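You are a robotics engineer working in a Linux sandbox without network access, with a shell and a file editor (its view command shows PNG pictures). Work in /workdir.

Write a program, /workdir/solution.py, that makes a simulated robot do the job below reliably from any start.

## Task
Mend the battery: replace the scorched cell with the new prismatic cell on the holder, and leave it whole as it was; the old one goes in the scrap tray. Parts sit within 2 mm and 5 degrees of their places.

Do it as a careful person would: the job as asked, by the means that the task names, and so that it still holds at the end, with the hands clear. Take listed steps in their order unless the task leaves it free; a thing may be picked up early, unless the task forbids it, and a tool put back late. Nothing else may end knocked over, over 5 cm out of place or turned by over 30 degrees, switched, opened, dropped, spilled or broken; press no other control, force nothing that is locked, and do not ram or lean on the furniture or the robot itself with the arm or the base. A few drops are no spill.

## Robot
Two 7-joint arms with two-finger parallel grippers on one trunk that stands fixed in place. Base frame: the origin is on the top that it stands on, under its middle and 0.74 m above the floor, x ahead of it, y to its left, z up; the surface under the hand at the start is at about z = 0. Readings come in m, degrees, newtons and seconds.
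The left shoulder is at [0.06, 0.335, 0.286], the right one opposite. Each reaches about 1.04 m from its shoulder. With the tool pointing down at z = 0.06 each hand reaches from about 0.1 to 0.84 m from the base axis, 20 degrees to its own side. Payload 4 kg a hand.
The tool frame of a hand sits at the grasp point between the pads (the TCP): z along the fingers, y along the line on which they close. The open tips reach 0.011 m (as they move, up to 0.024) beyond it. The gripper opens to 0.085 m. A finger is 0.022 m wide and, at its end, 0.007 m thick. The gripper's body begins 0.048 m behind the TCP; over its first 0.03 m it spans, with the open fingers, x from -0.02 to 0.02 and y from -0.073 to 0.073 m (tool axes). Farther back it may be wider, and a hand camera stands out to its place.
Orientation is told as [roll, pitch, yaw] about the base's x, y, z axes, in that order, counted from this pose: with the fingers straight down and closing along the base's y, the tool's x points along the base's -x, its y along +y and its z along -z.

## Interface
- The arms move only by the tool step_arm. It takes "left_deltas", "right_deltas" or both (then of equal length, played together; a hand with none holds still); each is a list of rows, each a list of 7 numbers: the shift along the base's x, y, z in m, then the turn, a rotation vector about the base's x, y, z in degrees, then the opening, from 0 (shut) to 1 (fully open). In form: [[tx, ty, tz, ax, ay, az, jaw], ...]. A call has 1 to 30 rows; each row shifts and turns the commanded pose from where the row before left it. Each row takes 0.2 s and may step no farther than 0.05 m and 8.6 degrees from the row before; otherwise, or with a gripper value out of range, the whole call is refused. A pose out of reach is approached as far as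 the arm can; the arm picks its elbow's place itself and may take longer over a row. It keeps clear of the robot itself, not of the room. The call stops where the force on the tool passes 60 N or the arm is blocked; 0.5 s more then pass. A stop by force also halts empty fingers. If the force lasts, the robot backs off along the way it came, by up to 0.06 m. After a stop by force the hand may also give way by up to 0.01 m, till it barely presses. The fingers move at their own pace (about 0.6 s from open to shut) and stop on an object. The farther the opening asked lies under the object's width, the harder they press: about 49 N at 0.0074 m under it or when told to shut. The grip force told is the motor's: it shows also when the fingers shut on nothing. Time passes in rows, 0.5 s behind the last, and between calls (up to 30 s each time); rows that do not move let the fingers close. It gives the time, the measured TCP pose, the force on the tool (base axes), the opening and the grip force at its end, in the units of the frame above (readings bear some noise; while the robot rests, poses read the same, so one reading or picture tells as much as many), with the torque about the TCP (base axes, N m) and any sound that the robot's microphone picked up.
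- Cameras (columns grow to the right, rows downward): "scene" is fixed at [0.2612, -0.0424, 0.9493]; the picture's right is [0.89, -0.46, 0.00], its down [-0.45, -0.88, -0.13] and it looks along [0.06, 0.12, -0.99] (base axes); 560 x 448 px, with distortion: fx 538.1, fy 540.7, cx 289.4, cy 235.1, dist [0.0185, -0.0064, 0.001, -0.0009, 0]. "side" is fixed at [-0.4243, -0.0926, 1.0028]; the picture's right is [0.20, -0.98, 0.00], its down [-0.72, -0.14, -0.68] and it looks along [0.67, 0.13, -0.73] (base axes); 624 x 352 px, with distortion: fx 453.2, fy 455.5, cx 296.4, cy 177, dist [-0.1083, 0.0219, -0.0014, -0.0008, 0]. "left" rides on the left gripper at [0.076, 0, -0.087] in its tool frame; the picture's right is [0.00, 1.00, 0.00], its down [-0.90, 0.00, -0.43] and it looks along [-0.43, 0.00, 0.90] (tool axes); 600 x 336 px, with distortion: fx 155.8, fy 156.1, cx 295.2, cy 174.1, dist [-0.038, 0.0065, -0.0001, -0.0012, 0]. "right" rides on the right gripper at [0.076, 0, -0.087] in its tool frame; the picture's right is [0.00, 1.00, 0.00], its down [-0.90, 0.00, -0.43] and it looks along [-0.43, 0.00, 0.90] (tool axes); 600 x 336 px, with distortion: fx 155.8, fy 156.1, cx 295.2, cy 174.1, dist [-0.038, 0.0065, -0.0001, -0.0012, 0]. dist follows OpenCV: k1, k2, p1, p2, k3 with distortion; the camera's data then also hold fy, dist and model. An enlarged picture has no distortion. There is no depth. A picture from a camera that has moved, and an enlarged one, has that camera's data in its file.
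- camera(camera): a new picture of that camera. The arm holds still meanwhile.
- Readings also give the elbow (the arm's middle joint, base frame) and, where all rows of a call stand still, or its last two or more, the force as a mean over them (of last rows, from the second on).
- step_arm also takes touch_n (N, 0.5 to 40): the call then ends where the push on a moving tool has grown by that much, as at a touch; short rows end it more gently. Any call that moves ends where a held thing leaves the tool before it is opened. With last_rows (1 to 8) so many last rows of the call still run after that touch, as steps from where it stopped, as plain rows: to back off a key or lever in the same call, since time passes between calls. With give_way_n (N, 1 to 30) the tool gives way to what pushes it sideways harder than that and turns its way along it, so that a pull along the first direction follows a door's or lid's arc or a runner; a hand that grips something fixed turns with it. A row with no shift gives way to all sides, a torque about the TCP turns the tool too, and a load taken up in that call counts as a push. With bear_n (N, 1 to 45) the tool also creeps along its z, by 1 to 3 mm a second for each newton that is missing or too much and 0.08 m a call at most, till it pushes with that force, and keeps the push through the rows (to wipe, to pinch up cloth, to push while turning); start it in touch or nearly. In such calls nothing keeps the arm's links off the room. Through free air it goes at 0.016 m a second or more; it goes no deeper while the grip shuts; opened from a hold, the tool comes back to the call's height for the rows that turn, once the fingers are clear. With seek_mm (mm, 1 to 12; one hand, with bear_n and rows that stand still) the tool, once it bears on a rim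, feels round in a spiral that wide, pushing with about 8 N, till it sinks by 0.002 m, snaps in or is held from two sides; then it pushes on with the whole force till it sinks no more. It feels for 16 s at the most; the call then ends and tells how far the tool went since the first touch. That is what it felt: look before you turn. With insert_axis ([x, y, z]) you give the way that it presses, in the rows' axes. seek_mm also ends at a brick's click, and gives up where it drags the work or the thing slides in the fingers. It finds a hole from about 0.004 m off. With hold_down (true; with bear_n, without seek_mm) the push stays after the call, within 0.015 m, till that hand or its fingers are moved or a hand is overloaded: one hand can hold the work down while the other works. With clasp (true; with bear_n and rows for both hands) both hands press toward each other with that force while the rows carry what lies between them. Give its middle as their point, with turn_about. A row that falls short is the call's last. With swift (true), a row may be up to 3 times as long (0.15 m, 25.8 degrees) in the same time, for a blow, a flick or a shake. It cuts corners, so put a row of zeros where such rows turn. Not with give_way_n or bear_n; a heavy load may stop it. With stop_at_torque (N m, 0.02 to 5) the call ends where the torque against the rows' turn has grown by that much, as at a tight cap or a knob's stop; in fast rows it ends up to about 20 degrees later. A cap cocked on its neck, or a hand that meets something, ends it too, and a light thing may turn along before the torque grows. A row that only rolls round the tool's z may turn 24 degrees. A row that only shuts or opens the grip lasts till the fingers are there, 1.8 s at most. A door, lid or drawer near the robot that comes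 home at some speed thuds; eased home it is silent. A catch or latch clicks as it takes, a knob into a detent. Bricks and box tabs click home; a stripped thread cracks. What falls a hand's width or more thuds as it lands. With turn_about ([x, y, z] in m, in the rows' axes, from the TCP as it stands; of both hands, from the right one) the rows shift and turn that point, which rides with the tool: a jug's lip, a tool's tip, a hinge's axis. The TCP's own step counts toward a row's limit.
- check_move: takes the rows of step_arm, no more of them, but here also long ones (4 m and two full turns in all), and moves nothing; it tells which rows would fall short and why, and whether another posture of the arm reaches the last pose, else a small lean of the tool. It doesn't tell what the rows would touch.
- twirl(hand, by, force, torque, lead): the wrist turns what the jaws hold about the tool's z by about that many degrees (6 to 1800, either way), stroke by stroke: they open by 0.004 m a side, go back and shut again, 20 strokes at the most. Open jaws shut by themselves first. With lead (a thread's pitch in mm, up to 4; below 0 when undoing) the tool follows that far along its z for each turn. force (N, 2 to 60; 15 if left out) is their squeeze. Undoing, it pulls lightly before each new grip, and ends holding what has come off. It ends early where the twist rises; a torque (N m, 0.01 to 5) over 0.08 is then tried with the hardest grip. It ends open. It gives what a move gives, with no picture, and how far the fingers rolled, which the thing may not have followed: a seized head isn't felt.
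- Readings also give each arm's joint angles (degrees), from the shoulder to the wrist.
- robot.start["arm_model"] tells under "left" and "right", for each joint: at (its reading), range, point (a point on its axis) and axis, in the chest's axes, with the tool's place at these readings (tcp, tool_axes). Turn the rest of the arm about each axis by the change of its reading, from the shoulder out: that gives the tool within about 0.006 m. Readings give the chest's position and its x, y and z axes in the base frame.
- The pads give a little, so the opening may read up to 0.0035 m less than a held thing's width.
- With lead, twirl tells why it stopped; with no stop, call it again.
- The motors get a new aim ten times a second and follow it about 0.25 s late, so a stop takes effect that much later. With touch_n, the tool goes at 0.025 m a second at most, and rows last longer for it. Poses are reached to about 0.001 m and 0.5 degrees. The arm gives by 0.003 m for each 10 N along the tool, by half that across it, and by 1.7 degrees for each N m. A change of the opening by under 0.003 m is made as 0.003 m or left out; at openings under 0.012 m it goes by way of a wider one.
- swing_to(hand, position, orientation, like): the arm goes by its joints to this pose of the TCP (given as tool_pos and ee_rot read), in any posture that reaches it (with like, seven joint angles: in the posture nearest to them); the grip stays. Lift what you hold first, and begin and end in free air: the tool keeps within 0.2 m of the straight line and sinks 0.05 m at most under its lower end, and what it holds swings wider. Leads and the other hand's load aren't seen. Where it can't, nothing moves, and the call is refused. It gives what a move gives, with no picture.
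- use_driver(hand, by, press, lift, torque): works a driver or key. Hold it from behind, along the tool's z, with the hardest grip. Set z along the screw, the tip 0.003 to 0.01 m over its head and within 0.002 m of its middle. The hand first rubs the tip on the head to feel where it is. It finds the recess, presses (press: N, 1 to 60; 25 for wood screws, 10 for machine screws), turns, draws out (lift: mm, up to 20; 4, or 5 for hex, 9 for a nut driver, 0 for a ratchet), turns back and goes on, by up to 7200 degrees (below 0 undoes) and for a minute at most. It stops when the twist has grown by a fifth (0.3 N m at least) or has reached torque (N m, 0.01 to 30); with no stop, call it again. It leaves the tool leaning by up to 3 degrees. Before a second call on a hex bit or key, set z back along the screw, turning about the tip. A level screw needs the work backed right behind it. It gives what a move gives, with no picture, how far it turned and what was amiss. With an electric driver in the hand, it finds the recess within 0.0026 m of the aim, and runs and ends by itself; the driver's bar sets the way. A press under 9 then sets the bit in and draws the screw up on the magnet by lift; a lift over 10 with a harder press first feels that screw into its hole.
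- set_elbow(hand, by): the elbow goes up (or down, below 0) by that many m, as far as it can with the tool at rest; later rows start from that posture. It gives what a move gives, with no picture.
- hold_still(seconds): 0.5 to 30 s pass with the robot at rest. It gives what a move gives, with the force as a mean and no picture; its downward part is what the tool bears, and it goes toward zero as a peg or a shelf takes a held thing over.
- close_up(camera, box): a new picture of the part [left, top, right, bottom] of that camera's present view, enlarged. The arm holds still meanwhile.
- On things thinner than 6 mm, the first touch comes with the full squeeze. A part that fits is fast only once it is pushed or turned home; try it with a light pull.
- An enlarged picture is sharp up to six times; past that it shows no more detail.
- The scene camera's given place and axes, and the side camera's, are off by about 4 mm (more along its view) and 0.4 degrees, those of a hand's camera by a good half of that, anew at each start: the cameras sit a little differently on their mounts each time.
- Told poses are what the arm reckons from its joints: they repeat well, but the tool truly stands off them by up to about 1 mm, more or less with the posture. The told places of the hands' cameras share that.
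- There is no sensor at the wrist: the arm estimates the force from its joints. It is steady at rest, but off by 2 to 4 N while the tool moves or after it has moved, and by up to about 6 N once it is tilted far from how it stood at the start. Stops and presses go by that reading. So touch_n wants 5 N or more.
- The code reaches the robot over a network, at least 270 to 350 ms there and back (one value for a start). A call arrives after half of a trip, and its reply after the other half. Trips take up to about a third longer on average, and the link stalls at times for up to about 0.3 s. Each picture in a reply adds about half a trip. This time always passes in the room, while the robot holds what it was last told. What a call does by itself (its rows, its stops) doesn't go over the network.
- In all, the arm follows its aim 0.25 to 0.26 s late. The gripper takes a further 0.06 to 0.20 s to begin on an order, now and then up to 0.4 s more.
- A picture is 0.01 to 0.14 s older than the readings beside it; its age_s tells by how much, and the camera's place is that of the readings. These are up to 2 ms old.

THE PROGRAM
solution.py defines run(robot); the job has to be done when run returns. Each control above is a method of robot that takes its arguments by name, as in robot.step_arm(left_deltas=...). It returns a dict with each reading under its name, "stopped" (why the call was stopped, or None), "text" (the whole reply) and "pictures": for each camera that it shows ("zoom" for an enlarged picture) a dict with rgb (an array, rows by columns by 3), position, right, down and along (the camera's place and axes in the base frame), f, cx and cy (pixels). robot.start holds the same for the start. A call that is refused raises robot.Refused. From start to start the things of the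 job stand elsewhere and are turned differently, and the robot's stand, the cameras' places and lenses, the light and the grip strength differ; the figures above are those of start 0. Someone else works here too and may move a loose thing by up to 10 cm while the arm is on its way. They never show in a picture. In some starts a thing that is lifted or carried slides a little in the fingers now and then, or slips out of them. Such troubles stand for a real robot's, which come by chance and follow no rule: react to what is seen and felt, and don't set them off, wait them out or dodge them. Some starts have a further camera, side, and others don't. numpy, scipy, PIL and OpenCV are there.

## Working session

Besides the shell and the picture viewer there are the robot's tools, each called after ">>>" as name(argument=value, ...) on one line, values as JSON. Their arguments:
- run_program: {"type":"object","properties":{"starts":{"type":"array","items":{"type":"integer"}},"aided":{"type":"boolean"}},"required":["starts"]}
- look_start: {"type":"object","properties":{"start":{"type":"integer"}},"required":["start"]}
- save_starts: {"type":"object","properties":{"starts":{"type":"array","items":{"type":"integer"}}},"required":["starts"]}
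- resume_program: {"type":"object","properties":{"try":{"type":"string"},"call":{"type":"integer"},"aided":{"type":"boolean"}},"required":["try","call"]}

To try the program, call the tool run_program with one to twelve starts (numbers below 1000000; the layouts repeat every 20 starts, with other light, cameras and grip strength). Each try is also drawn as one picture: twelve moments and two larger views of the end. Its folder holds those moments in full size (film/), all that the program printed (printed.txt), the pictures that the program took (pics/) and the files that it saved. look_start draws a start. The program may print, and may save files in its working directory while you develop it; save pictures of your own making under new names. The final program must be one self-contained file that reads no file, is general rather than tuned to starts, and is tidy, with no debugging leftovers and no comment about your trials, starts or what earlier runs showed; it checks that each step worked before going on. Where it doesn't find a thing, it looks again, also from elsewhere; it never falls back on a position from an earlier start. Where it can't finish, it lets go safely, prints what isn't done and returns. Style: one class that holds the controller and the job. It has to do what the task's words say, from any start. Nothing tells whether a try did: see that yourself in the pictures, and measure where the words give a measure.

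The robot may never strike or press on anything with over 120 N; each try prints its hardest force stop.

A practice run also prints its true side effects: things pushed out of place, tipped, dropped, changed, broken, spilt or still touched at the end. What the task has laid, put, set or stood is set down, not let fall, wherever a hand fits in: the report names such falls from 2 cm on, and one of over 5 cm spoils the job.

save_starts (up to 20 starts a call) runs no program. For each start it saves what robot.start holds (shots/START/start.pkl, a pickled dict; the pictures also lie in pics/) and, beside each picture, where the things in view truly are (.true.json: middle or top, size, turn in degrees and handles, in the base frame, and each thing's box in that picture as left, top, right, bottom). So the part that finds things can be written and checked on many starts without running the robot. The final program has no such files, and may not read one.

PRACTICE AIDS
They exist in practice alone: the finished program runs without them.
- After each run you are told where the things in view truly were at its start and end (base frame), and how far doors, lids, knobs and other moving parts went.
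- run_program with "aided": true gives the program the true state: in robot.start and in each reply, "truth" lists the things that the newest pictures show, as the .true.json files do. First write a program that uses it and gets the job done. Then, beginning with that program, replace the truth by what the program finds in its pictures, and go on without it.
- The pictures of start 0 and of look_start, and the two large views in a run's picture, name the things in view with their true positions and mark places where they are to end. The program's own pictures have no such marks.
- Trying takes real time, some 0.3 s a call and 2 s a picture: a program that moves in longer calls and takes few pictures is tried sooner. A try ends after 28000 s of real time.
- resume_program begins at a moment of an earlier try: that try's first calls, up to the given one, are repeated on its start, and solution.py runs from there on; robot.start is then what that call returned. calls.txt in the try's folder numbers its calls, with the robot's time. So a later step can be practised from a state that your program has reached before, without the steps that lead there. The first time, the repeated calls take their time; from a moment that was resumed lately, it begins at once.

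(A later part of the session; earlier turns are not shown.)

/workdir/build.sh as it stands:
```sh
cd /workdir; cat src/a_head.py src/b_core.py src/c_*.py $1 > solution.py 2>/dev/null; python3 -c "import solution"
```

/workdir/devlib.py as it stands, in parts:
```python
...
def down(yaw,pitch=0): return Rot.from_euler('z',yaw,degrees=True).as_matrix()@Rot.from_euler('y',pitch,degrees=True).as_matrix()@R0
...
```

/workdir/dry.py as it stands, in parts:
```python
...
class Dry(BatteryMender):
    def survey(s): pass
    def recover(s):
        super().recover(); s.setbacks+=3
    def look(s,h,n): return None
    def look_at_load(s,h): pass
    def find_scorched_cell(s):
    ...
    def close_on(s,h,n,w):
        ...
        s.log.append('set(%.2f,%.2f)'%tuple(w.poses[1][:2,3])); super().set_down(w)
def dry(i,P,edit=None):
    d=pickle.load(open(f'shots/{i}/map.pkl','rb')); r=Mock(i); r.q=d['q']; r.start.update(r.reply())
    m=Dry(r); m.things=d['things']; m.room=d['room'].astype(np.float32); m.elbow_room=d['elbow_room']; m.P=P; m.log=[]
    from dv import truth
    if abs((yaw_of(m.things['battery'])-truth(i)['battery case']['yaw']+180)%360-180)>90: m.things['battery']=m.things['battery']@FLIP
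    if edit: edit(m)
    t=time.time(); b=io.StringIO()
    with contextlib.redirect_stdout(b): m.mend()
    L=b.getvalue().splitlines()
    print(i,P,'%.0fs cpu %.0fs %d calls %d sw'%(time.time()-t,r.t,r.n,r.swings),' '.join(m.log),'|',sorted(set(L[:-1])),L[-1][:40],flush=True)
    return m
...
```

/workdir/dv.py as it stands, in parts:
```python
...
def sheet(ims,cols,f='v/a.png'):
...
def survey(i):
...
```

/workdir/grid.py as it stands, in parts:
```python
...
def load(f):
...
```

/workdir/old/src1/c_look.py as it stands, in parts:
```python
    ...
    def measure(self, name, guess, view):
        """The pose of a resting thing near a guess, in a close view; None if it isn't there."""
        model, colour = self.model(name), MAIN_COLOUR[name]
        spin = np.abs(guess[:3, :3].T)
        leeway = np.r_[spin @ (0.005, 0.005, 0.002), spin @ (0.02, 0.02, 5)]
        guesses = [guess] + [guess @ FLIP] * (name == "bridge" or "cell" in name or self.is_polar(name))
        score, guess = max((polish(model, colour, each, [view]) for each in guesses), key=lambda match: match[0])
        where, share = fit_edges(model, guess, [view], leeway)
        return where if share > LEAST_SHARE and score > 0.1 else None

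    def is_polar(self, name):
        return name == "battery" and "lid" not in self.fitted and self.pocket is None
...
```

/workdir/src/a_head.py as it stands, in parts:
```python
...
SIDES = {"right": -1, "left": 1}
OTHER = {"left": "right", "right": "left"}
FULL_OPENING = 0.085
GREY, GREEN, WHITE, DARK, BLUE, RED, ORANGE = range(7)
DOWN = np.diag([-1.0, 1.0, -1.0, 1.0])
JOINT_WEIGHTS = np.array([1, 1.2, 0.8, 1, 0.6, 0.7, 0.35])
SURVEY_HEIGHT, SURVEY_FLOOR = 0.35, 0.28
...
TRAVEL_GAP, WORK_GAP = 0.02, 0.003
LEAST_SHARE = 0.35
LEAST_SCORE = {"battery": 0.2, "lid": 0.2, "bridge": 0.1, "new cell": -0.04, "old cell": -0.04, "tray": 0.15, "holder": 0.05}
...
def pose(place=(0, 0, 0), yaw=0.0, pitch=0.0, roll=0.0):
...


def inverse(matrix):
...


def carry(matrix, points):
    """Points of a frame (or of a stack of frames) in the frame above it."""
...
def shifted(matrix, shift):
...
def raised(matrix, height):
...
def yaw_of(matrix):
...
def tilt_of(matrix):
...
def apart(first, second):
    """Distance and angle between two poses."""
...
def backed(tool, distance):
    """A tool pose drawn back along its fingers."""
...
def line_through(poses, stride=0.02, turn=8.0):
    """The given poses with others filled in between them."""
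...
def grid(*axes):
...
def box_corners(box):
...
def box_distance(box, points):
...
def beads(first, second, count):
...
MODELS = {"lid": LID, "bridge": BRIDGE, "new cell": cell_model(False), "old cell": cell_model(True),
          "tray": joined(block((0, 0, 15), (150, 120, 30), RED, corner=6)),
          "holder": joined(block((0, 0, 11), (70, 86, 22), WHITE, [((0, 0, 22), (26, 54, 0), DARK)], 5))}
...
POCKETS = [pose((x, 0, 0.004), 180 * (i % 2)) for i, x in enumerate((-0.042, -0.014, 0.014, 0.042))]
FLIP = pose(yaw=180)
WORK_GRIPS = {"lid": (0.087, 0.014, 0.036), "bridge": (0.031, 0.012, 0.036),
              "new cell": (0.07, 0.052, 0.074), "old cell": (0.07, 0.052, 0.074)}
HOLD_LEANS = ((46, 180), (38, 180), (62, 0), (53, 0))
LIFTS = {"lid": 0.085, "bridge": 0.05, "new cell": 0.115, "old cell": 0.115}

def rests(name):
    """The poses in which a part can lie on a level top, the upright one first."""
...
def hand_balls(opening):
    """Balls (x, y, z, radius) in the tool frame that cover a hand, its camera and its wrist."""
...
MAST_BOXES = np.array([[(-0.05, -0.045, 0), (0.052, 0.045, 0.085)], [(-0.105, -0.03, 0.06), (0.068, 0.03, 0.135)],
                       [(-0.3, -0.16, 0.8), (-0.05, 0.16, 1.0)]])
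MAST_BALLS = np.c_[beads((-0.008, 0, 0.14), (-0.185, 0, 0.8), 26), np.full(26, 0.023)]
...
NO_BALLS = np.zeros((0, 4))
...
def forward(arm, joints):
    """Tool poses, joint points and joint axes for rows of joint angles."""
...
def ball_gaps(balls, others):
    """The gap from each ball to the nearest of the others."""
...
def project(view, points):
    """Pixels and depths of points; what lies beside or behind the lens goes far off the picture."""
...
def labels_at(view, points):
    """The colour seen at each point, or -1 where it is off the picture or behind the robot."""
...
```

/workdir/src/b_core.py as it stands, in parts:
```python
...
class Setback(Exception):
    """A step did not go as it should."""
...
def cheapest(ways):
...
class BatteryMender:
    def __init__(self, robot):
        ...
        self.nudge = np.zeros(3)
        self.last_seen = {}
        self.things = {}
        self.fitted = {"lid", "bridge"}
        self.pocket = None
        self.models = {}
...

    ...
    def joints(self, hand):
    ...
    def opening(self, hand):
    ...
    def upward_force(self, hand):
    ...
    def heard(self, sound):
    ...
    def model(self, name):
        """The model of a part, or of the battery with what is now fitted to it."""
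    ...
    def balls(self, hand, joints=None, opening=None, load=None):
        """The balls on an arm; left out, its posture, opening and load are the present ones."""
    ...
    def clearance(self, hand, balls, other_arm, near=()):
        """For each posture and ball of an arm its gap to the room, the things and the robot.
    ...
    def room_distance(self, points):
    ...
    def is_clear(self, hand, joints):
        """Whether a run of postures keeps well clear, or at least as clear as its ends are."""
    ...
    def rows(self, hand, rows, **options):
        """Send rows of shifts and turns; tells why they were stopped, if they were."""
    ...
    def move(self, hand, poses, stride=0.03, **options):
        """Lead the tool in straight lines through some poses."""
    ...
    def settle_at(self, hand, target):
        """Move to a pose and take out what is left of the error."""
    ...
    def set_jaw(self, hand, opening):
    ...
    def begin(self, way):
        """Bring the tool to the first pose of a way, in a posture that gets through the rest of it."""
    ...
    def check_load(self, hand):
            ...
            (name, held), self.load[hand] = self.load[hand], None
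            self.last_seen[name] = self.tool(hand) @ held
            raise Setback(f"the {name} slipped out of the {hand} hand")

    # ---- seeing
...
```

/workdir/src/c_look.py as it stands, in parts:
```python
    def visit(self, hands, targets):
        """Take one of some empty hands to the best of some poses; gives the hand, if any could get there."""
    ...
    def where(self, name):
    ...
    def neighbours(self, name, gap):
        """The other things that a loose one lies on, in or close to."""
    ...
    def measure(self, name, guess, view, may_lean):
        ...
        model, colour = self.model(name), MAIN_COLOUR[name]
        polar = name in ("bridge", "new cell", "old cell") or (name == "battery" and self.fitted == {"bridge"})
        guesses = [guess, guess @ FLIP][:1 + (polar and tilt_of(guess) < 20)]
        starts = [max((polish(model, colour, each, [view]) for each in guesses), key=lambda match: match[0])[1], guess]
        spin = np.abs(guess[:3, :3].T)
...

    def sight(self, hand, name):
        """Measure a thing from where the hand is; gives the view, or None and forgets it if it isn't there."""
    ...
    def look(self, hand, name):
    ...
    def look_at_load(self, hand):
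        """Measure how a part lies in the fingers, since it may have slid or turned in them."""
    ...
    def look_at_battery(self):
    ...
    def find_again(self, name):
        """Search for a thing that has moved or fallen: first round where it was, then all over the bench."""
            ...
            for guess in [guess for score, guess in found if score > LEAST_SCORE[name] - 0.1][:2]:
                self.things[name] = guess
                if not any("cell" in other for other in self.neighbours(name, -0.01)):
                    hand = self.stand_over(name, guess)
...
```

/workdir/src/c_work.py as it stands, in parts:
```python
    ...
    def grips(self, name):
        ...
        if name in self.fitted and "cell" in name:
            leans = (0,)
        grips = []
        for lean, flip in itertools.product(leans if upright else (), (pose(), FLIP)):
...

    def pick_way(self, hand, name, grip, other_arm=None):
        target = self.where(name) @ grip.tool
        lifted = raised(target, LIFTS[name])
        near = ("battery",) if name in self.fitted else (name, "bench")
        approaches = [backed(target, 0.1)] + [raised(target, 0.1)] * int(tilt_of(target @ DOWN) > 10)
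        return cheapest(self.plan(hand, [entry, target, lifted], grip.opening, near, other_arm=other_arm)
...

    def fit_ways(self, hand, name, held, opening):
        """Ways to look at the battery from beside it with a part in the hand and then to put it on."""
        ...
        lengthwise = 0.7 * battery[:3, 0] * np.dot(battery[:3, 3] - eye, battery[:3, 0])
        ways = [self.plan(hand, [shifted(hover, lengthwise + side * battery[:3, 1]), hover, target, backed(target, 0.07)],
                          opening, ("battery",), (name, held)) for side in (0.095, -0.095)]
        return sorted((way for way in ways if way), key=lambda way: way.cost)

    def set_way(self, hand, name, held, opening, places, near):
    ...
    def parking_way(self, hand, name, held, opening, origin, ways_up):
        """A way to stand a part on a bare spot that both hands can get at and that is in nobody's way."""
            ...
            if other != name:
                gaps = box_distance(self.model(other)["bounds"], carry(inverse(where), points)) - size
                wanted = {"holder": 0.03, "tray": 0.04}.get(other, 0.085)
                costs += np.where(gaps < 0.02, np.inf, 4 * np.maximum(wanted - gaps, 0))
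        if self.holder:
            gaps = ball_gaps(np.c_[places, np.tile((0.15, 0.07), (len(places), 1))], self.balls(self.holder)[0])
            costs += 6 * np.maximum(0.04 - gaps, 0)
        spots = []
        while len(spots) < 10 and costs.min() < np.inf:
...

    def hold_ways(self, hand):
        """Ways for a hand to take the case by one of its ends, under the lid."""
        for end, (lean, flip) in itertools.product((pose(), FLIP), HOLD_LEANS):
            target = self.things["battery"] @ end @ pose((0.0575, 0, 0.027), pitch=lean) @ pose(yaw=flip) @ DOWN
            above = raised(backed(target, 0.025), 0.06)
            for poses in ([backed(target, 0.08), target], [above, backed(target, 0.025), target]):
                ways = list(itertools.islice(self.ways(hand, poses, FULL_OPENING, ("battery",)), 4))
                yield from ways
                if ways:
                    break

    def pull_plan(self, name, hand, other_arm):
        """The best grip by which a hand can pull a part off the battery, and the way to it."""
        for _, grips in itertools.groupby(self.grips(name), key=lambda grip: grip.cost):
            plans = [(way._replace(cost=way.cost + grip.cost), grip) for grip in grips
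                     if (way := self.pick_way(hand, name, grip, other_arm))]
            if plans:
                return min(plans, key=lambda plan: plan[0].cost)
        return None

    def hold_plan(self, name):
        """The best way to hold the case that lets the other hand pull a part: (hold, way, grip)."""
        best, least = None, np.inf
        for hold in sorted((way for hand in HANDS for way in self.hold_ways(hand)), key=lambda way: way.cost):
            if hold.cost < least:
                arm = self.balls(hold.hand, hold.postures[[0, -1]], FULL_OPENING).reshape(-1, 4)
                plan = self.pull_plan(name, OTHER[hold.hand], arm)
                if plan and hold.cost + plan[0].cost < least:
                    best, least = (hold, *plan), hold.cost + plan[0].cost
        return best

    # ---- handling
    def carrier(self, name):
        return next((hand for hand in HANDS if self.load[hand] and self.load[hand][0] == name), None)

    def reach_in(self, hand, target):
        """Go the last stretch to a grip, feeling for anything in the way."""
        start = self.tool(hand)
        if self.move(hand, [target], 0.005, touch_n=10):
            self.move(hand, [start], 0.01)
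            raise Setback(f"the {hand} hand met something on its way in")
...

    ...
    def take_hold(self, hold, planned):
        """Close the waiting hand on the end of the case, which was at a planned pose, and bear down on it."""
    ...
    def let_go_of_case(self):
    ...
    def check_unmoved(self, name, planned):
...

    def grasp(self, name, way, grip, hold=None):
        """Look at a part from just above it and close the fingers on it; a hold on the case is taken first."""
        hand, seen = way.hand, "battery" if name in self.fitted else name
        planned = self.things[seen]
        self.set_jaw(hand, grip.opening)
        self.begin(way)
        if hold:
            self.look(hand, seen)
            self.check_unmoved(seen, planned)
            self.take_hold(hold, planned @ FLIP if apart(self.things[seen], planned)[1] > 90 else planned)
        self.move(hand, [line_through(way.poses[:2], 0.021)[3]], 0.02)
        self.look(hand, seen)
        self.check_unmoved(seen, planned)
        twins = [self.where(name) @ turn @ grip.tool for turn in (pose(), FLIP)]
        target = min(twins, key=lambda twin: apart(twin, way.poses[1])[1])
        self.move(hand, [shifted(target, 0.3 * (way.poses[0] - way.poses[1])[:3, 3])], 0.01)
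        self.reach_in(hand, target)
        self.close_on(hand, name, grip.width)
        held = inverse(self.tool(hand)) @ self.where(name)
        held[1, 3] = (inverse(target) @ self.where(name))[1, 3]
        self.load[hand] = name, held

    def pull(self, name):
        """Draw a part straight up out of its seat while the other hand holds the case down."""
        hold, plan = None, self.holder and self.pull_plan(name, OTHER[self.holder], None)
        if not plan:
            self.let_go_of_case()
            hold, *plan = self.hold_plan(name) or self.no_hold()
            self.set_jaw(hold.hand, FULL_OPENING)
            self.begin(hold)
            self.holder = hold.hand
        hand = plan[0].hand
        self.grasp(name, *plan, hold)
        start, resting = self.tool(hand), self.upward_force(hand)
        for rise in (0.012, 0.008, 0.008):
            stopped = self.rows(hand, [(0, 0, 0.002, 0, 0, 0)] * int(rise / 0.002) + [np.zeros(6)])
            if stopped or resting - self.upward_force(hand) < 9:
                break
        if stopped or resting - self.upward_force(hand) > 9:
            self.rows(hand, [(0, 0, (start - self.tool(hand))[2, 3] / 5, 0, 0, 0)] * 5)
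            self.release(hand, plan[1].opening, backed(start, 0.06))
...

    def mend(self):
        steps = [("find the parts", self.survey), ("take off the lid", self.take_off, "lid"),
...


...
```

```bash
cd /workdir && python3 - <<'E'
p='src/c_look.py'; s=open(p).read()
def rep(a,b):
    global s
    assert s.count(a)==1,(s.count(a),a)
    s=s.replace(a,b)
rep('''        polar = name in ("bridge", "new cell", "old cell") or (name == "battery" and self.fitted == {"bridge"})
        guesses = [guess, guess @ FLIP][:1 + (polar and tilt_of(guess) < 20)]
''','''        guesses = [guess]
        if "cell" in name and tilt_of(guess) > 20:
            guesses.append(guess @ pose((0, 0, 0.081), roll=180))
        if "cell" in name or name == "bridge" or (name == "battery" and self.fitted == {"bridge"} and not self.pocket):
            guesses += [each @ FLIP for each in guesses]
''')
s=s.replace('and not self.pocket):','and self.pocket is None):')
rep('''                self.things[name] = guess
''','''                self.things[name] = guess @ FLIP if name == "battery" and apart(guess, last)[1] > 90 else guess
''')
open(p,'w').write(s)

p='src/c_work.py'; s=open(p).read()
rep('''            leans = (0,)
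''','''            leans = (0, 12, -12)
''')
rep('''    def pick_way(self, hand, name, grip, other_arm=None):''','''    def pick_way(self, hand, name, grip, other_arm=NO_BALLS):''')
rep('''(name, "bench")
''','''(name, *self.neighbours(name, 0.01))
''')
rep('''                gaps = box_distance(self.model(other)["bounds"], carry(inverse(where), points)) - size
''','''                gaps = box_distance(self.model(other)["bounds"], carry(inverse(where), points)) - size
''')
rep('''        if self.holder:
            gaps = ball_gaps(np.c_[places, np.tile((0.15, 0.07), (len(places), 1))], self.balls(self.holder)[0])
            costs += 6 * np.maximum(0.04 - gaps, 0)
''','''        ends = box_distance(HOLD_ROOM, carry(inverse(self.things["battery"]), points)) - size
        costs += 6 * np.maximum(0.01 - ends, 0) + 0.1 * self.setbacks * self.chance.random(len(costs))
''')
a=s.index('    def hold_ways'); b=s.index('    def reach_in')
s=s[:a]+'''    def hold_ways(self, hand):
        """Ways for a hand to take the case by one of its ends, under the lid."""
        for end, (lean, flip) in itertools.product((pose(), FLIP), HOLD_LEANS):
            target = self.things["battery"] @ end @ pose((0.0575, 0, 0.027), pitch=lean) @ pose(yaw=flip) @ DOWN
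            above = raised(backed(target, 0.025), 0.06)
            for poses in ([backed(target, 0.08), target], [above, backed(target, 0.025), target]):
                ways = list(itertools.islice(self.ways(hand, poses, FULL_OPENING, ("battery",)), 3))
                yield from ways
                if ways:
                    break

    def pull_plan(self, name, hands, other_arm=NO_BALLS):
        """The best way for one of some hands to pull a part off the battery, and its grip."""
        for _, grips in itertools.groupby(self.grips(name), key=lambda grip: grip.cost):
            plans = [(way._replace(cost=way.cost + grip.cost), grip) for grip in grips for hand in hands
                     if (way := self.pick_way(hand, name, grip, other_arm))]
            if plans:
                return min(plans, key=lambda plan: plan[0].cost)
        return None

    def hold_plan(self, name):
        """The best way to hold the case that lets the other hand pull a part: (cost, hold, way, grip)."""
        best = (np.inf, None, None, None)
        for hold in sorted((way for hand in HANDS for way in self.hold_ways(hand)), key=lambda way: way.cost)[:12]:
            if hold.cost < best[0] - 10:
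                arm = self.balls(hold.hand, hold.postures[[0, -1]], FULL_OPENING).reshape(-1, 4)
                plan = self.pull_plan(name, [OTHER[hold.hand]], arm)
                if plan and hold.cost + plan[0].cost < best[0]:
                    best = (hold.cost + plan[0].cost, hold, *plan)
        return best

    def nudge_plan(self, hand, name):
        """A small shift and turn of the battery, counted from where it first stood, that gives room for a hold."""
        now, tool, best = self.things.pop("battery"), self.tool(hand), (np.inf, None, None)
        for nudge in grid((0, -0.024, 0.024), (0, -0.024, 0.024), (0, -22, 22)):
            x, y, yaw = nudge - self.nudge
            moved = shifted(now @ pose(yaw=yaw), (x, y, 0))
            path = line_through([tool, moved @ inverse(now) @ tool], 0.006, 4)
            if self.plan(hand, [path[len(path) // 2], path[-1]], self.opening(hand), ("bench",),
                         ("battery", inverse(tool) @ now)):
                self.things["battery"] = moved
                cost = self.hold_plan(name)[0] + 600 * np.hypot(*nudge[:2]) + 0.5 * abs(nudge[2])
                del self.things["battery"]
                best = min(best, (cost, nudge, moved), key=lambda plan: plan[0])
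        self.things["battery"] = now
        return best[1:]

    # ---- handling
    def carrier(self, name):
        return next((hand for hand in HANDS if self.load[hand] and self.load[hand][0] == name), None)

'''+s[b:]
a=s.index('    def grasp(')
s=s[:a]+'''    def grasp(self, name, way, grip, hold=None):
        """Look at a part from just above it and close the fingers on it; a hold on the case is taken first."""
        hand, seen = way.hand, "battery" if name in self.fitted else name
        planned = self.things[seen]
        self.set_jaw(hand, grip.opening)
        self.begin(way)
        if hold:
            self.look(hand, seen)
            self.check_unmoved(seen, planned)
            self.take_hold(hold, planned @ FLIP if apart(self.things[seen], planned)[1] > 90 else planned)
        self.move(hand, [line_through(way.poses[:2], 0.021)[3]], 0.02)
        self.look(hand, seen)
        self.check_unmoved(seen, planned)
        twins = [self.where(name) @ turn @ grip.tool for turn in (pose(), FLIP)]
        target = min(twins, key=lambda twin: apart(twin, way.poses[1])[1])
        self.move(hand, [shifted(target, 0.3 * (way.poses[0] - way.poses[1])[:3, 3])], 0.01)
        self.reach_in(hand, target)
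        self.close_on(hand, name, grip.width)
        held = inverse(self.tool(hand)) @ self.where(name)
        held[1, 3] = (inverse(target) @ self.where(name))[1, 3]
        self.load[hand] = name, held
        if name not in self.fitted:
            if not self.look_at_load(hand) or apart(held, self.load[hand][1])[0] > 0.008:
                self.release(hand, grip.opening, way.poses[0])
                raise Setback(f"the {hand} hand has a poor grip on the {name}")
            del self.things[name]

    def pull(self, name):
        """Draw a part straight up out of its seat while the other hand holds the case down."""
        _, hold, way, grip = self.hold_plan(name)
        if not hold:
            return self.pull_alone(name)
        self.set_jaw(hold.hand, FULL_OPENING)
        self.begin(hold)
        self.holder = hold.hand
        self.grasp(name, way, grip, hold)
        hand, start = way.hand, self.tool(way.hand)
        if not self.comes_off(hand, (0.012, 0.008, 0.008, 0.004)):
            self.release(hand, grip.opening, backed(start, 0.06))
            raise Setback(f"the {name} does not come off")
        self.lift_off(hand, name, start)
        return self.let_go_of_case()

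    def pull_alone(self, name):
        """With no room for a hold, lift a part a little: either it comes off or the battery can be nudged by it."""
        plan = self.pull_plan(name, HANDS)
        if not plan:
            raise Setback(f"no hand can get at the {name}")
        self.grasp(name, *plan)
        hand, start = plan[0].hand, self.tool(plan[0].hand)
        if self.comes_off(hand, (0.01,)):
            return self.lift_off(hand, name, start)
        nudge, moved = self.nudge_plan(hand, name)
        if moved is not None:
            target = moved @ inverse(self.things["battery"]) @ self.tool(hand)
            self.rows(hand, [(0, 0, 0.002, 0, 0, 0)] * 4)
            self.move(hand, line_through([self.tool(hand), raised(target, (self.tool(hand) - target)[2, 3])], 0.004, 3))
            self.rows(hand, [(0, 0, -0.002, 0, 0, 0)] * 4)
            self.things["battery"], self.nudge = moved, nudge
        self.release(hand, plan[1].opening, backed(self.tool(hand), 0.07))
        self.look(hand, "battery")
        raise Setback("there was no room to hold the case")

    def comes_off(self, hand, rises):
        """Pull upward in stages till the load is light; if it stays heavy, ease off again."""
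        resting, risen = self.upward_force(hand), 0
        self.sounds = []
        for rise in rises:
            stopped = self.rows(hand, [(0, 0, 0.002, 0, 0, 0)] * round(rise / 0.002) + [np.zeros(6)])
            risen = 0.004 if stopped else risen + rise
            if stopped:
                break
            if resting - self.upward_force(hand) < 8:
                return True
        self.rows(hand, [(0, 0, -risen / 6, 0, 0, 0)] * 6)
        return False

    def lift_off(self, hand, name, start):
        self.fitted.discard(name)
        self.cell_is_tight |= "cell" in name and self.heard("pop")
        self.move(hand, [raised(start, LIFTS[name])], 0.01)

    def release(self, hand, opening, way_out):
        self.load[hand] = None
        self.set_jaw(hand, opening)
        self.move(hand, [way_out], 0.015)

    def release_opening(self, hand):
        return min(self.opening(hand) + 0.022, FULL_OPENING)

    def aim(self, hand, place, planned):
        """The tool pose that brings the load, as it now lies in the fingers, to a place."""
        target = place @ inverse(self.load[hand][1])
        if apart(target, planned)[1] > 12 or apart(target, planned)[0] > 0.03:
            raise Setback(f"the {self.load[hand][0]} has shifted in the fingers")
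        return target

    def lower(self, hand, target, force):
        """Lower the load till it touches; gives how far the tool then is over the target."""
        touched = self.move(hand, [raised(target, 0.012)], 0.005, touch_n=force + 2)
        if not (touched or self.move(hand, [raised(target, -0.008)], 0.003, touch_n=force)):
            return -np.inf
        return (self.tool(hand) - target)[2, 3]

    def set_down(self, way):
        """Stand the load where a way leads, let go and see where it stands."""
        hand, (name, planned) = way.hand, self.load[way.hand]
        self.begin(way)
        if "tray" in way.near:
            before = self.things["tray"]
            self.look(hand, "tray")
            self.check_unmoved("tray", before)
        leeway = 0.006 if self.look_at_load(hand) else 0.035
        place = way.poses[1] @ planned
        target = self.aim(hand, place, way.poses[1])
        self.settle_at(hand, raised(target, 0.06))
        if not -0.007 < self.lower(hand, target, 7) < leeway:
            self.move(hand, [way.poses[0]], 0.015)
            raise Setback(f"the {name} did not come to rest where it should")
        self.things[name] = place
        self.fallen.discard(name)
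        self.release(hand, self.release_opening(hand), backed(self.tool(hand), 0.07))
        self.look(hand, name)

    def parking(self, origin, name, ways_up):
        return lambda hand, held, opening: self.parking_way(hand, name, held, opening, origin, ways_up)

    def park(self, hand):
        name, held = self.load[hand]
        way = self.parking_way(hand, name, held, self.release_opening(hand), self.tool(hand) @ held, rests(name))
        if not way:
            raise Setback(f"no place to put the {name} down")
        self.set_down(way)

    def fetch(self, name, onward):
        """Get a loose part into a hand that can bring it where it is to go, by way of a better place if need be.

        onward(hand, held, opening) gives the way on from the grip, if there is one.
        """
        for _ in range(5):
            if hand := self.carrier(name):
                if way := onward(hand, self.load[hand][1], self.release_opening(hand)):
                    return way
                self.park(hand)
            way, grip = self.best_grip(name, onward) or self.relay_grip(name)
            self.grasp(name, way, grip)
            self.move(way.hand, [raised(self.tool(way.hand), LIFTS[name])], 0.015)
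        raise Setback(f"cannot bring the {name} to its place")

    def best_grip(self, name, onward):
        best, least = None, np.inf
        for grip, hand in itertools.product(self.grips(name), HANDS):
            if grip.cost < least - 40 and (way := self.pick_way(hand, name, grip)):
                lying = self.things.pop(name)
                further = onward(hand, inverse(grip.tool), grip.opening)
                self.things[name] = lying
                if further and grip.cost + way.cost + further.cost / 2 < least:
                    best, least = (way, grip), grip.cost + way.cost + further.cost / 2
        return best

    def relay_grip(self, name):
        """A grip by which a part can be stood upright at a better place, or at least be turned toward that."""
        origin = self.things[name]
        for ways_up in (rests(name)[:1], [rest for rest in rests(name) if rest[2, 2] > origin[2, 2] + 0.5]):
            if plan := self.best_grip(name, self.parking(origin, name, ways_up)):
                return plan
        raise Setback(f"no hand can get at the {name}")

    def fit(self, name):
        """Put a part on the battery, lined up by sight, and press it home."""
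        def onward(hand, held, opening):
            if tilt_of(inverse(held) @ DOWN) > (13 if "cell" in name else 36) or abs(held[1, 1]) < 0.9:
                return None
            return cheapest(self.fit_ways(hand, name, held, opening))

        if name in self.fitted:
            self.pull(name)
        way = self.fetch(name, onward)
        hand, planned = way.hand, self.things["battery"]
        self.begin(way)
        self.look(hand, "battery")
        self.check_unmoved("battery", planned)
        for height in (LIFTS[name] - 0.005, LIFTS[name] - 0.018):
            if not self.look_at_load(hand):
                self.park(hand)
                raise Setback(f"cannot see how the {name} lies in the hand")
            target = self.aim(hand, self.things["battery"] @ self.seats[name], way.poses[2])
            self.move(hand, [raised(self.tool(hand), max(target[2, 3] + height - self.tool(hand)[2, 3], 0))])
            self.settle_at(hand, raised(target, height))
        self.sounds = []
        if not (-0.007 < self.lower(hand, target, 8) < 0.005 and self.press(hand, name)):
            self.move(hand, [raised(target, LIFTS[name])], 0.01)
            raise Setback(f"the {name} does not go home")
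        self.fitted.add(name)
        self.release(hand, self.release_opening(hand), backed(self.tool(hand), 0.07))
        self.sight(hand, "battery")

    def press(self, hand, name):
        """Push on in small steps till the part snaps home, and ease off again; tells whether it is home."""
        slides_in = "cell" in name and not self.cell_is_tight
        resting, pushed, stopped = self.upward_force(hand), 0, None
        while not (self.heard("snap") or stopped or pushed > 0.04):
            if self.upward_force(hand) - resting > (15 if slides_in else 49):
                break
            stopped = self.rows(hand, [(0, 0, -0.001, 0, 0, 0)] * 2)
            pushed += 0.002
        if not stopped:
            self.rows(hand, [(0, 0, pushed / 5, 0, 0, 0)] * 4)
        return self.heard("snap") or "cell" in name or not self.comes_off(hand, (0.01,))

    # ---- the job
    def take_off(self, name):
        if name in self.fitted:
            self.pull(name)
        if not self.carrier(name) and "battery" in self.neighbours(name, 0.03):
            self.fetch(name, self.parking(self.things[name], name, rests(name)))
        if self.carrier(name):
            self.park(self.carrier(name))

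    def find_scorched_cell(self):
        """Tell the scorched cell by its burnt vent, and which way round it sits by its red pole."""
        view = self.look(self.look_at_battery(), "battery")
        battery, patch = self.things["battery"], grid([-0.002, 0, 0.002], [-0.002, 0, 0.002], [0.081])
        vents = [np.mean(labels_at(view, carry(battery @ seat, patch)) == DARK) for seat in POCKETS]
        if sorted(vents)[-1] < 0.7 or sorted(vents)[-2] > 0.3:
            raise Setback("cannot tell which cell is scorched")
        pocket, pole = int(np.argmax(vents)), grid([-0.007, 0.007], [-0.02, -0.015, -0.01], [0.081])
        seat = max((POCKETS[pocket], POCKETS[pocket] @ FLIP),
                   key=lambda each: np.mean(labels_at(view, carry(battery @ each, pole)) == RED))
        self.pocket, self.seats["old cell"], self.seats["new cell"] = pocket, seat, seat
        self.fitted.add("old cell")

    def scrap_old_cell(self):
        if "old cell" in self.fitted:
            self.pull("old cell")
        if not self.is_in_tray() or ("old cell" in self.fallen and self.best_grip("old cell", self.tray_way)):
            way = self.fetch("old cell", self.tray_way)
            self.set_down(way)
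            self.look(way.hand, "tray")
        if not self.is_in_tray():
            raise Setback("the old cell is not in the tray")

    def is_in_tray(self):
        if "old cell" not in self.things:
            return False
        inside = inverse(self.things["tray"]) @ self.things["old cell"]
        corners = carry(inside, box_corners(MODELS["old cell"]["boxes"][0]))
        return bool(np.all(np.abs(corners[:, :2]) < (0.077, 0.062)) and corners[:, 2].min() < 0.012)

    def clear_hands(self):
        """Let go of what is still held, as safely as can be, and lift the hands away from the work."""
        self.let_go_of_case()
        for hand, side in SIDES.items():
            if self.load[hand] and self.setbacks < 3:
                self.park(hand)
            elif self.load[hand]:
                self.lower(hand, raised(self.tool(hand), 0.03 - self.tool(hand)[2, 3]), 7)
                self.release(hand, self.release_opening(hand), backed(self.tool(hand), 0.07))
            if self.tool(hand)[2, 3] < 0.25:
                self.visit([hand], [pose((0.36, side * 0.3, SURVEY_HEIGHT), yaw) @ DOWN for yaw in range(0, 360, 90)])

    def recover(self):
        """Get back to a known state: the case let go, and all that has got away found again."""
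        self.let_go_of_case()
        for name in ("battery", "tray", *WORK_GRIPS):
            if name in self.last_seen and name not in {*self.things, *self.fitted} and not self.carrier(name):
                self.find_again(name)

    def attempt(self, step, *arguments):
        """Try a step till it works, recovering from setbacks; tells whether it did."""
        for self.setbacks in range(ATTEMPTS):
            try:
                if step != self.clear_hands:
                    self.recover()
                step(*arguments)
                return True
            except Setback as setback:
                print("Setback:", setback)
        return False

'''+s[s.index('    def mend('):]
rep('''        ways = [self.plan(hand, [shifted(hover, lengthwise + side * battery[:3, 1]), hover, target, backed(target, 0.07)],
                          opening, ("battery",), (name, held)) for side in (0.095, -0.095)]
        return sorted((way for way in ways if way), key=lambda way: way.cost)
''','''        for side in (0.095, -0.095):
            poses = [shifted(hover, lengthwise + side * battery[:3, 1]), hover, target, backed(target, 0.07)]
            yield self.plan(hand, poses, opening, ("battery",), (name, held))
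''')
open(p,'w').write(s)

p='src/b_core.py'; s=open(p).read()
rep('''        self.last_seen = {}
''','''        self.last_seen = {}
        self.fallen = set()
        self.cell_is_tight = False
''')
rep('''            self.last_seen[name] = self.tool(hand) @ held
''','''            self.last_seen[name] = self.tool(hand) @ held
            self.fallen.add(name)
''')
open(p,'w').write(s)
p='src/a_head.py'; s=open(p).read()
rep('LIFTS = {','HOLD_ROOM = np.array([(-0.2, -0.075, 0), (0.2, 0.075, 0.2)])\nLIFTS = {')
rep('LEAST_SHARE = 0.35','ATTEMPTS = 9\nLEAST_SHARE = 0.35')
open(p,'w').write(s)

p='dry.py'; s=open(p).read()
rep("""    def recover(s):
        super().recover(); s.setbacks+=3
""","""    def sight(s,h,n): return True
    def comes_off(s,h,r): return bool(s.holder) or 'cell' in s.load[h][0]
    def nudge_plan(s,h,n):
        r=super().nudge_plan(h,n); s.log.append('nudge%s'%r[0]); return r
""")
rep("def look_at_load(s,h): pass","def look_at_load(s,h): return True")
rep("        p=s.P;","        s.look_at_battery(); p=s.P;")
rep("def dry(i,P","S.ATTEMPTS=3\ndef dry(i,P")
rep("m.elbow_room=d['elbow_room'];","m.elbow_room=d['elbow_room']; m.bench=d['elbow_room']>0;")
open(p,'w').write(s)
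E
sh build.sh; export OMP_NUM_THREADS=1; (timeout 550 python3 dry.py 0 1 2 3 4 5 6 7 8 9 > o1.txt 2>&1 &  timeout 550 python3 dry.py 10 11 12 13 14 15 16 17 18 19 > o2.txt 2>&1; wait); cat o1.txt o2.txt
```

```text
0 2 3s cpu 307s 144 calls 15 sw case:l38 lid:r0 set(0.32,0.28) case:l38 bridge:r0 set(0.22,0.13) case:l38 old cell:r0 set(0.46,0.15) new cell:r0 fit bridge:r0 fit lid:r0 fit | [] The battery is mended.
1 2 5s cpu 291s 148 calls 21 sw case:r38 lid:l0 set(0.28,0.00) case:r38 bridge:l0 set(0.32,0.21) case:l38 old cell:r0 set(0.45,0.07) new cell:r0 fit bridge:r0 fit lid:r0 fit | [] The battery is mended.
2 2 9s cpu 299s 148 calls 19 sw case:l38 lid:r0 set(0.35,0.28) case:l38 bridge:r0 set(0.20,0.08) case:l38 old cell:r0 set(0.51,0.16) new cell:r0 fit bridge:r0 fit lid:r0 fit | [] The battery is mended.
3 2 35s cpu 546s 293 calls 21 sw case:l38 lid:r0 set(0.37,-0.21) case:l38 bridge:r0 set(0.19,0.11) case:l46 old cell:r12 set(0.35,0.12) new cell:r0 set(0.43,-0.38) new cell:r0 set(0.43,-0.38) new cell:r0 set(0.43,-0.38) new cell:r0 set(0.43,-0.38) new cell:r0 set(0.43,-0.39) new cell:r0 set(0.44,-0.43) new cell:r0 set(0.43,-0.42) new cell:r0 set(0.43,-0.43) new cell:r0 set(0.43,-0.43) new cell:r0 set(0.43,-0.43) new cell:r0 set(0.43,-0.43) new cell:r0 set(0.44,-0.42) new cell:r0 set(0.42,-0.45) new cell:r0 set(0.40,-0.46) new cell:r0 set(0.40,-0.46) | ['Setback: cannot bring the new cell to its place'] Not done: put in the new cell; put the b
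4 2 15s cpu 329s 163 calls 35 sw case:l38 lid:r0 set(0.33,0.22) case:l38 bridge:r0 set(0.34,-0.40) case:l38 old cell:r0 set(0.51,0.16) new cell:r0 fit bridge:r0 fit lid:r0 fit | [] The battery is mended.
5 2 18s cpu 101s 53 calls 12 sw lid:l0 nudge[ 0.024 -0.024 22.   ] case:r46 lid:l0 set(0.41,-0.20) set(0.40,-0.21) set(0.40,-0.22) | ['Setback: the right arm finds no free way', 'Setback: there was no room to hold the case'] Not done: take off the lid; take off the
6 2 5s cpu 319s 153 calls 23 sw case:l38 lid:r0 set(0.32,0.21) case:l38 bridge:r0 set(0.31,-0.25) case:l38 old cell:r0 set(0.20,0.09) new cell:r0 fit bridge:l0 fit lid:r0 fit | [] The battery is mended.
7 2 4s cpu 294s 145 calls 18 sw case:l38 lid:r0 set(0.35,-0.28) case:l38 bridge:r0 set(0.20,0.07) case:l38 old cell:r0 set(0.38,0.09) new cell:l0 fit bridge:r0 fit lid:r0 fit | [] The battery is mended.
8 2 4s cpu 295s 147 calls 24 sw case:r53 lid:l0 set(0.49,0.05) case:r53 bridge:l0 set(0.21,-0.03) case:r53 old cell:l12 set(0.30,0.12) new cell:l0 fit bridge:l0 fit lid:l0 fit | [] The battery is mended.
9 2 17s cpu 86s 41 calls 12 sw case:r38 lid:l0 set(0.47,0.08) set(0.47,0.08) set(0.47,0.10) set(0.38,0.31) | ['Setback: the right arm finds no free way'] Not done: take off the lid; take off the
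10 2 4s cpu 297s 148 calls 20 sw case:l38 lid:r0 set(0.41,-0.28) case:l38 bridge:r0 set(0.59,-0.16) case:l46 old cell:r0 set(0.34,0.09) new cell:l0 fit bridge:r0 fit lid:r0 fit | [] The battery is mended.
11 2 9s cpu 307s 164 calls 48 sw case:l38 lid:r0 set(0.32,0.22) case:l46 bridge:r0 set(0.35,-0.40) old cell:r0 set(0.20,0.09) new cell:r0 fit bridge:r0 fit lid:r0 fit | [] The battery is mended.
12 2 7s cpu 306s 156 calls 32 sw case:r46 lid:l0 set(0.35,-0.30) case:r38 bridge:l0 set(0.30,0.25) case:r53 old cell:l12 set(0.16,0.05) new cell:r0 fit bridge:r0 fit lid:r0 fit | [] The battery is mended.
13 2 6s cpu 317s 148 calls 17 sw case:l38 lid:r0 set(0.54,0.13) case:l38 bridge:r0 set(0.20,0.11) case:l38 old cell:r0 set(0.34,0.07) new cell:l0 fit bridge:r0 fit lid:l0 fit | [] The battery is mended.
14 2 39s cpu 230s 115 calls 36 sw case:r38 lid:l0 set(0.29,-0.12) case:r38 bridge:l0 set(0.34,0.24) case:r38 old cell:l12 set(0.51,0.16) | ['Setback: no hand can get at the new cell'] Not done: put in the new cell; put the b
15 2 6s cpu 277s 142 calls 18 sw case:r53 lid:l0 set(0.42,0.20) case:r53 bridge:l0 set(0.34,0.39) case:r53 old cell:l12 set(0.25,0.17) new cell:l0 fit bridge:l0 fit lid:l0 fit | ['Setback: no place to put the bridge down'] The battery is mended.
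16 2 10s cpu 333s 168 calls 26 sw case:l38 lid:r0 set(0.35,-0.35) case:l38 bridge:r0 set(0.16,0.13) case:l38 old cell:r0 set(0.30,0.27) new cell:l30 set(0.32,-0.13) new cell:r0 fit bridge:r0 fit lid:r0 fit | [] The battery is mended.
17 2 8s cpu 327s 164 calls 33 sw case:l38 lid:r0 set(0.35,0.30) case:l38 bridge:r0 set(0.16,0.13) case:l38 old cell:r0 set(0.30,0.12) new cell:r0 fit bridge:r0 fit lid:l0 fit | [] The battery is mended.
18 2 17s cpu 332s 170 calls 30 sw lid:l0 nudge[ -0.024  -0.024 -22.   ] case:r38 lid:l0 set(0.29,-0.06) case:r38 bridge:l0 set(0.40,0.22) case:r46 old cell:l0 set(0.25,0.12) new cell:l0 fit bridge:l0 fit lid:l0 fit | ['Setback: there was no room to hold the case'] The battery is mended.
19 2 4s cpu 263s 137 calls 12 sw case:l46 lid:r0 set(0.51,0.17) case:l46 bridge:r0 set(0.33,-0.21) case:l46 old cell:r0 set(0.39,0.00) new cell:r0 fit bridge:l0 fit lid:l0 fit | [] The battery is mended.
```

```bash
cd /workdir && cat > t.py <<'E'
from dry import *
import dry as DR, sys
E=sys.stderr
class D2(Dry):
    def route(s,hand,goal):
        try: return super().route(hand,goal)
        except Setback:
            ob=s.balls(OTHER[hand])[0]
            w=s.waypoints[hand]; free=s.clearance(hand,s.balls(hand,w),ob).min(1)>TRAVEL_GAP
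            ends=np.vstack([s.joints(hand),goal]); g=s.clearance(hand,s.balls(hand,ends),ob)
            T=forward(s.arms[hand],ends)[0]
            print(hand,'load',s.load[hand] and s.load[hand][0],'free',free.sum(),len(w),'gaps',g.min(1).round(4),g.argmin(1)-g.shape[1],'\n',ends.round(),T[:,:3,3].round(2),s.tool(OTHER[hand])[:3,3].round(2),s.joints(OTHER[hand]).round(),file=E)
            for e in ends: print('  links',sum(s.is_clear(hand,beads(e,x,int(np.linalg.norm((e-x)*JOINT_WEIGHTS)/2)+2)) for x in w[free]),file=E)
            raise KeyboardInterrupt
    def relay_grip(s,name):
        print({k:(*v[:2,3].round(3),round(yaw_of(v))) for k,v in s.things.items()},file=E)
        for g in s.grips(name):
            T=s.where(name)@g.tool; hb=hand_balls(g.opening); c=carry(T,hb[:,:3]); rr=hb[:,3]
            o={'room':(s.room_distance(c)-rr).min(),'mast':min((box_distance(b,c)-rr).min() for b in MAST_BOXES),'pole':ball_gaps(np.c_[c,rr],MAST_BALLS).min()}
            for n,w in s.things.items(): o[n[:4]]=min((box_distance(b,carry(inverse(w),c))-rr).min() for b in s.model(n)['boxes'])
            if g.cost in(0,36,72,80,125): print(round(g.cost),T[:3,2].round(1),T[:3,0].round(1),{k:round(v*1000) for k,v in o.items() if v<.012},[bool(s.pick_way(h,name,g)) for h in HANDS],[[bool(w) for w in s.fit_ways(h,name,inverse(g.tool),g.opening)] for h in HANDS] if g.cost==0 else '',file=E)
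        raise KeyboardInterrupt
DR.Dry=D2
for i in map(int,sys.argv[1:]):
    print('---',i,file=E)
    try: DR.dry(i,2)
    except KeyboardInterrupt: pass
E
OMP_NUM_THREADS=1 python3 t.py 5 9 3 14 2>&1 | sed 's/np.float64//g'
```

```text
--- 5
right load None free 93 357 gaps [0.0392 0.0503] [-19 -25] 
 [[151. -45. 149. 134. -16.  41. -31.]
 [163.  -9.  31. 110.   5.  78.  91.]] [[ 0.21 -0.18  0.08]
 [-0.09 -0.12  0.33]] [ 0.13 -0.1   0.22] [[ 60.  25. -29.  95.  13.  64. -47.]]
  links 52
  links 13
--- 9
right load None free 113 357 gaps [0.0242 0.0318] [-10 -23] 
 [[ 87.  60.  37.  72. -15.  92.  31.]
 [ 56. -20. -43.  99. -14.  96. -16.]] [[ 0.24  0.04  0.09]
 [-0.07 -0.15  0.4 ]] [ 0.23 -0.06  0.22] [[ 40.  26. -38.  96.  17.  64.  15.]]
  links 0
  links 5
--- 3
{'battery': ((0.21), (-0.17), -110), 'tray': ((0.35), (0.12), 90), 'holder': ((0.33), (-0.372), -88), 'lid': ((0.37), (-0.21), -110), 'bridge': ((0.19), (0.11), -50), 'old cell': ((0.35), (0.12), 90), 'new cell': ((0.422), (-0.382), 66)}
0 [ 0.  0. -1.] [-0.4 -0.9  0. ] {'new ': 10} [True, False] [[False, False], [True, True]]
0 [ 0.  0. -1.] [0.4 0.9 0. ] {'room': -9, 'new ': 10} [False, False] [[False, False], [True, True]]
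36 [-0.2 -0.5 -0.9] [-0.4 -0.8  0.5] {'room': -35, 'new ': 10} [False, False] 
36 [ 0.2  0.5 -0.9] [0.4 0.8 0.5] {'new ': 10} [True, False] 
36 [ 0.2  0.5 -0.9] [-0.4 -0.8 -0.5] {'new ': 10} [True, False] 
36 [-0.2 -0.5 -0.9] [ 0.4  0.8 -0.5] {'room': -35, 'new ': 10} [False, False] 
72 [-0.4 -0.8 -0.5] [-0.2 -0.5  0.9] {'room': -43, 'new ': 10} [False, False] 
72 [ 0.4  0.8 -0.5] [0.2 0.5 0.9] {'new ': 10} [True, False] 
72 [ 0.4  0.8 -0.5] [-0.2 -0.5 -0.9] {'new ': 10} [True, False] 
72 [-0.4 -0.8 -0.5] [ 0.2  0.5 -0.9] {'room': -43, 'new ': 10} [False, False] 
80 [ 0.  0. -1.] [-0.9  0.4  0. ] {'new ': 11} [True, False] 
125 [-0.6  0.3 -0.7] [-0.6  0.3  0.7] {'new ': 11} [True, False] 
125 [ 0.6 -0.3 -0.7] [-0.6  0.3 -0.7] {'new ': 11} [False, True] 
80 [ 0.  0. -1.] [ 0.9 -0.4  0. ] {'new ': 11} [True, False] 
125 [ 0.6 -0.3 -0.7] [ 0.6 -0.3  0.7] {'new ': 11} [False, True] 
125 [-0.6  0.3 -0.7] [ 0.6 -0.3 -0.7] {'new ': 11} [True, False] 
80 [ 0.  0. -1.] [-0.4 -0.9  0. ] {'new ': 9} [True, False] 
125 [-0.3 -0.6 -0.7] [-0.3 -0.6  0.7] {'room': -47, 'new ': 11} [False, False] 
125 [ 0.3  0.6 -0.7] [-0.3 -0.6 -0.7] {'new ': 11} [True, False] 
80 [ 0.  0. -1.] [0.4 0.9 0. ] {'room': -13, 'new ': 9} [False, False] 
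125 [ 0.3  0.6 -0.7] [0.3 0.6 0.7] {'new ': 11} [True, False] 
125 [-0.3 -0.6 -0.7] [ 0.3  0.6 -0.7] {'room': -47, 'new ': 11} [False, False] 
--- 14
{'battery': ((0.244), (0.092), 156), 'tray': ((0.514), (0.156), -134), 'holder': ((0.15), (-0.178), -132), 'new cell': ((0.098), (0.012), 142), 'lid': ((0.29), (-0.12), 156), 'bridge': ((0.34), (0.24), -144), 'old cell': ((0.514), (0.156), -89)}
0 [ 0.  0. -1.] [ 0.8 -0.6  0. ] {'mast': -15, 'new ': 10} [False, False] [[True, True], [True, True]]
0 [ 0.  0. -1.] [-0.8  0.6  0. ] {'mast': -15, 'new ': 10} [False, False] [[True, True], [True, True]]
36 [ 0.4 -0.3 -0.9] [ 0.7 -0.5  0.5] {'mast': -29, 'pole': 3, 'new ': 10} [False, False] 
36 [-0.4  0.3 -0.9] [-0.7  0.5  0.5] {'mast': -8, 'new ': 10} [False, False] 
36 [-0.4  0.3 -0.9] [ 0.7 -0.5 -0.5] {'mast': -8, 'new ': 10} [False, False] 
36 [ 0.4 -0.3 -0.9] [-0.7  0.5 -0.5] {'mast': -29, 'pole': 3, 'new ': 10} [False, False] 
72 [ 0.7 -0.5 -0.5] [ 0.4 -0.3  0.9] {'room': 1, 'mast': -41, 'pole': -1, 'new ': 10} [False, False] 
72 [-0.7  0.5 -0.5] [-0.4  0.3  0.9] {'mast': -9, 'new ': 10} [False, False] 
72 [-0.7  0.5 -0.5] [ 0.4 -0.3 -0.9] {'mast': -9, 'new ': 10, 'lid': 9} [False, False] 
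72 [ 0.7 -0.5 -0.5] [-0.4  0.3 -0.9] {'room': 1, 'mast': -41, 'pole': -1, 'new ': 10} [False, False] 
80 [ 0.  0. -1.] [-0.6 -0.8  0. ] {'mast': -12, 'new ': 11} [False, False] 
125 [-0.4 -0.6 -0.7] [-0.4 -0.6  0.7] {'mast': 9, 'batt': 1, 'new ': 11} [False, False] 
125 [ 0.4  0.6 -0.7] [-0.4 -0.6 -0.7] {'mast': -43, 'pole': -3, 'new ': 11} [False, False] 
80 [ 0.  0. -1.] [0.6 0.8 0. ] {'mast': -12, 'new ': 11} [False, False] 
125 [ 0.4  0.6 -0.7] [0.4 0.6 0.7] {'mast': -43, 'pole': -3, 'new ': 11} [False, False] 
125 [-0.4 -0.6 -0.7] [ 0.4  0.6 -0.7] {'mast': 9, 'batt': -12, 'new ': 11} [False, False] 
80 [ 0.  0. -1.] [ 0.8 -0.6  0. ] {'mast': -16, 'new ': 9} [False, False] 
125 [ 0.6 -0.4 -0.7] [ 0.6 -0.4  0.7] {'mast': -41, 'pole': 4, 'new ': 11} [False, False] 
125 [-0.6  0.4 -0.7] [ 0.6 -0.4 -0.7] {'mast': 3, 'new ': 11, 'lid': 12} [False, False] 
80 [ 0.  0. -1.] [-0.8  0.6  0. ] {'mast': -16, 'new ': 9} [False, False] 
125 [-0.6  0.4 -0.7] [-0.6  0.4  0.7] {'mast': 3, 'new ': 11} [False, False] 
125 [ 0.6 -0.4 -0.7] [-0.6  0.4 -0.7] {'mast': -41, 'pole': 4, 'new ': 11} [False, False] 
```

```bash
cd /workdir && cat > t.py <<'E'
from dv import *
ims=[]
for i in (14,5,13):
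  d=survey(i)
  for v in d['views']:
    p,z=project(v,np.array([[0,0,.07]]))
    h,w=v['rgb'].shape[:2]
    if z[0]>0 and 30<p[0,0]<w-30 and 30<p[0,1]<h-30 and len(ims)<12 and (i==14 or v['focal'][0]>300):
        r=int(.13*v['focal'][0]/z[0]); k=360/(2*r)
        M=np.array([[k,0,180-k*p[0,0]],[0,k,180-k*p[0,1]]]); im=cv2.warpAffine(v['rgb'].astype(np.uint8),M,(360,360),flags=cv2.INTER_CUBIC)
        for b in MAST_BOXES[:2]:
            c=box_corners(b); u=project(v,c)[0]@M[:,:2].T+M[:,2]
            for a in range(8):
                for bit in(1,2,4):
                    if not a&bit: cv2.line(im,tuple(u[a].astype(int)),tuple(u[a|bit].astype(int)),(255,255,0),1)
        ims.append(im)
sheet(ims,4)
E
python3 t.py
```

```text
(no output)
```

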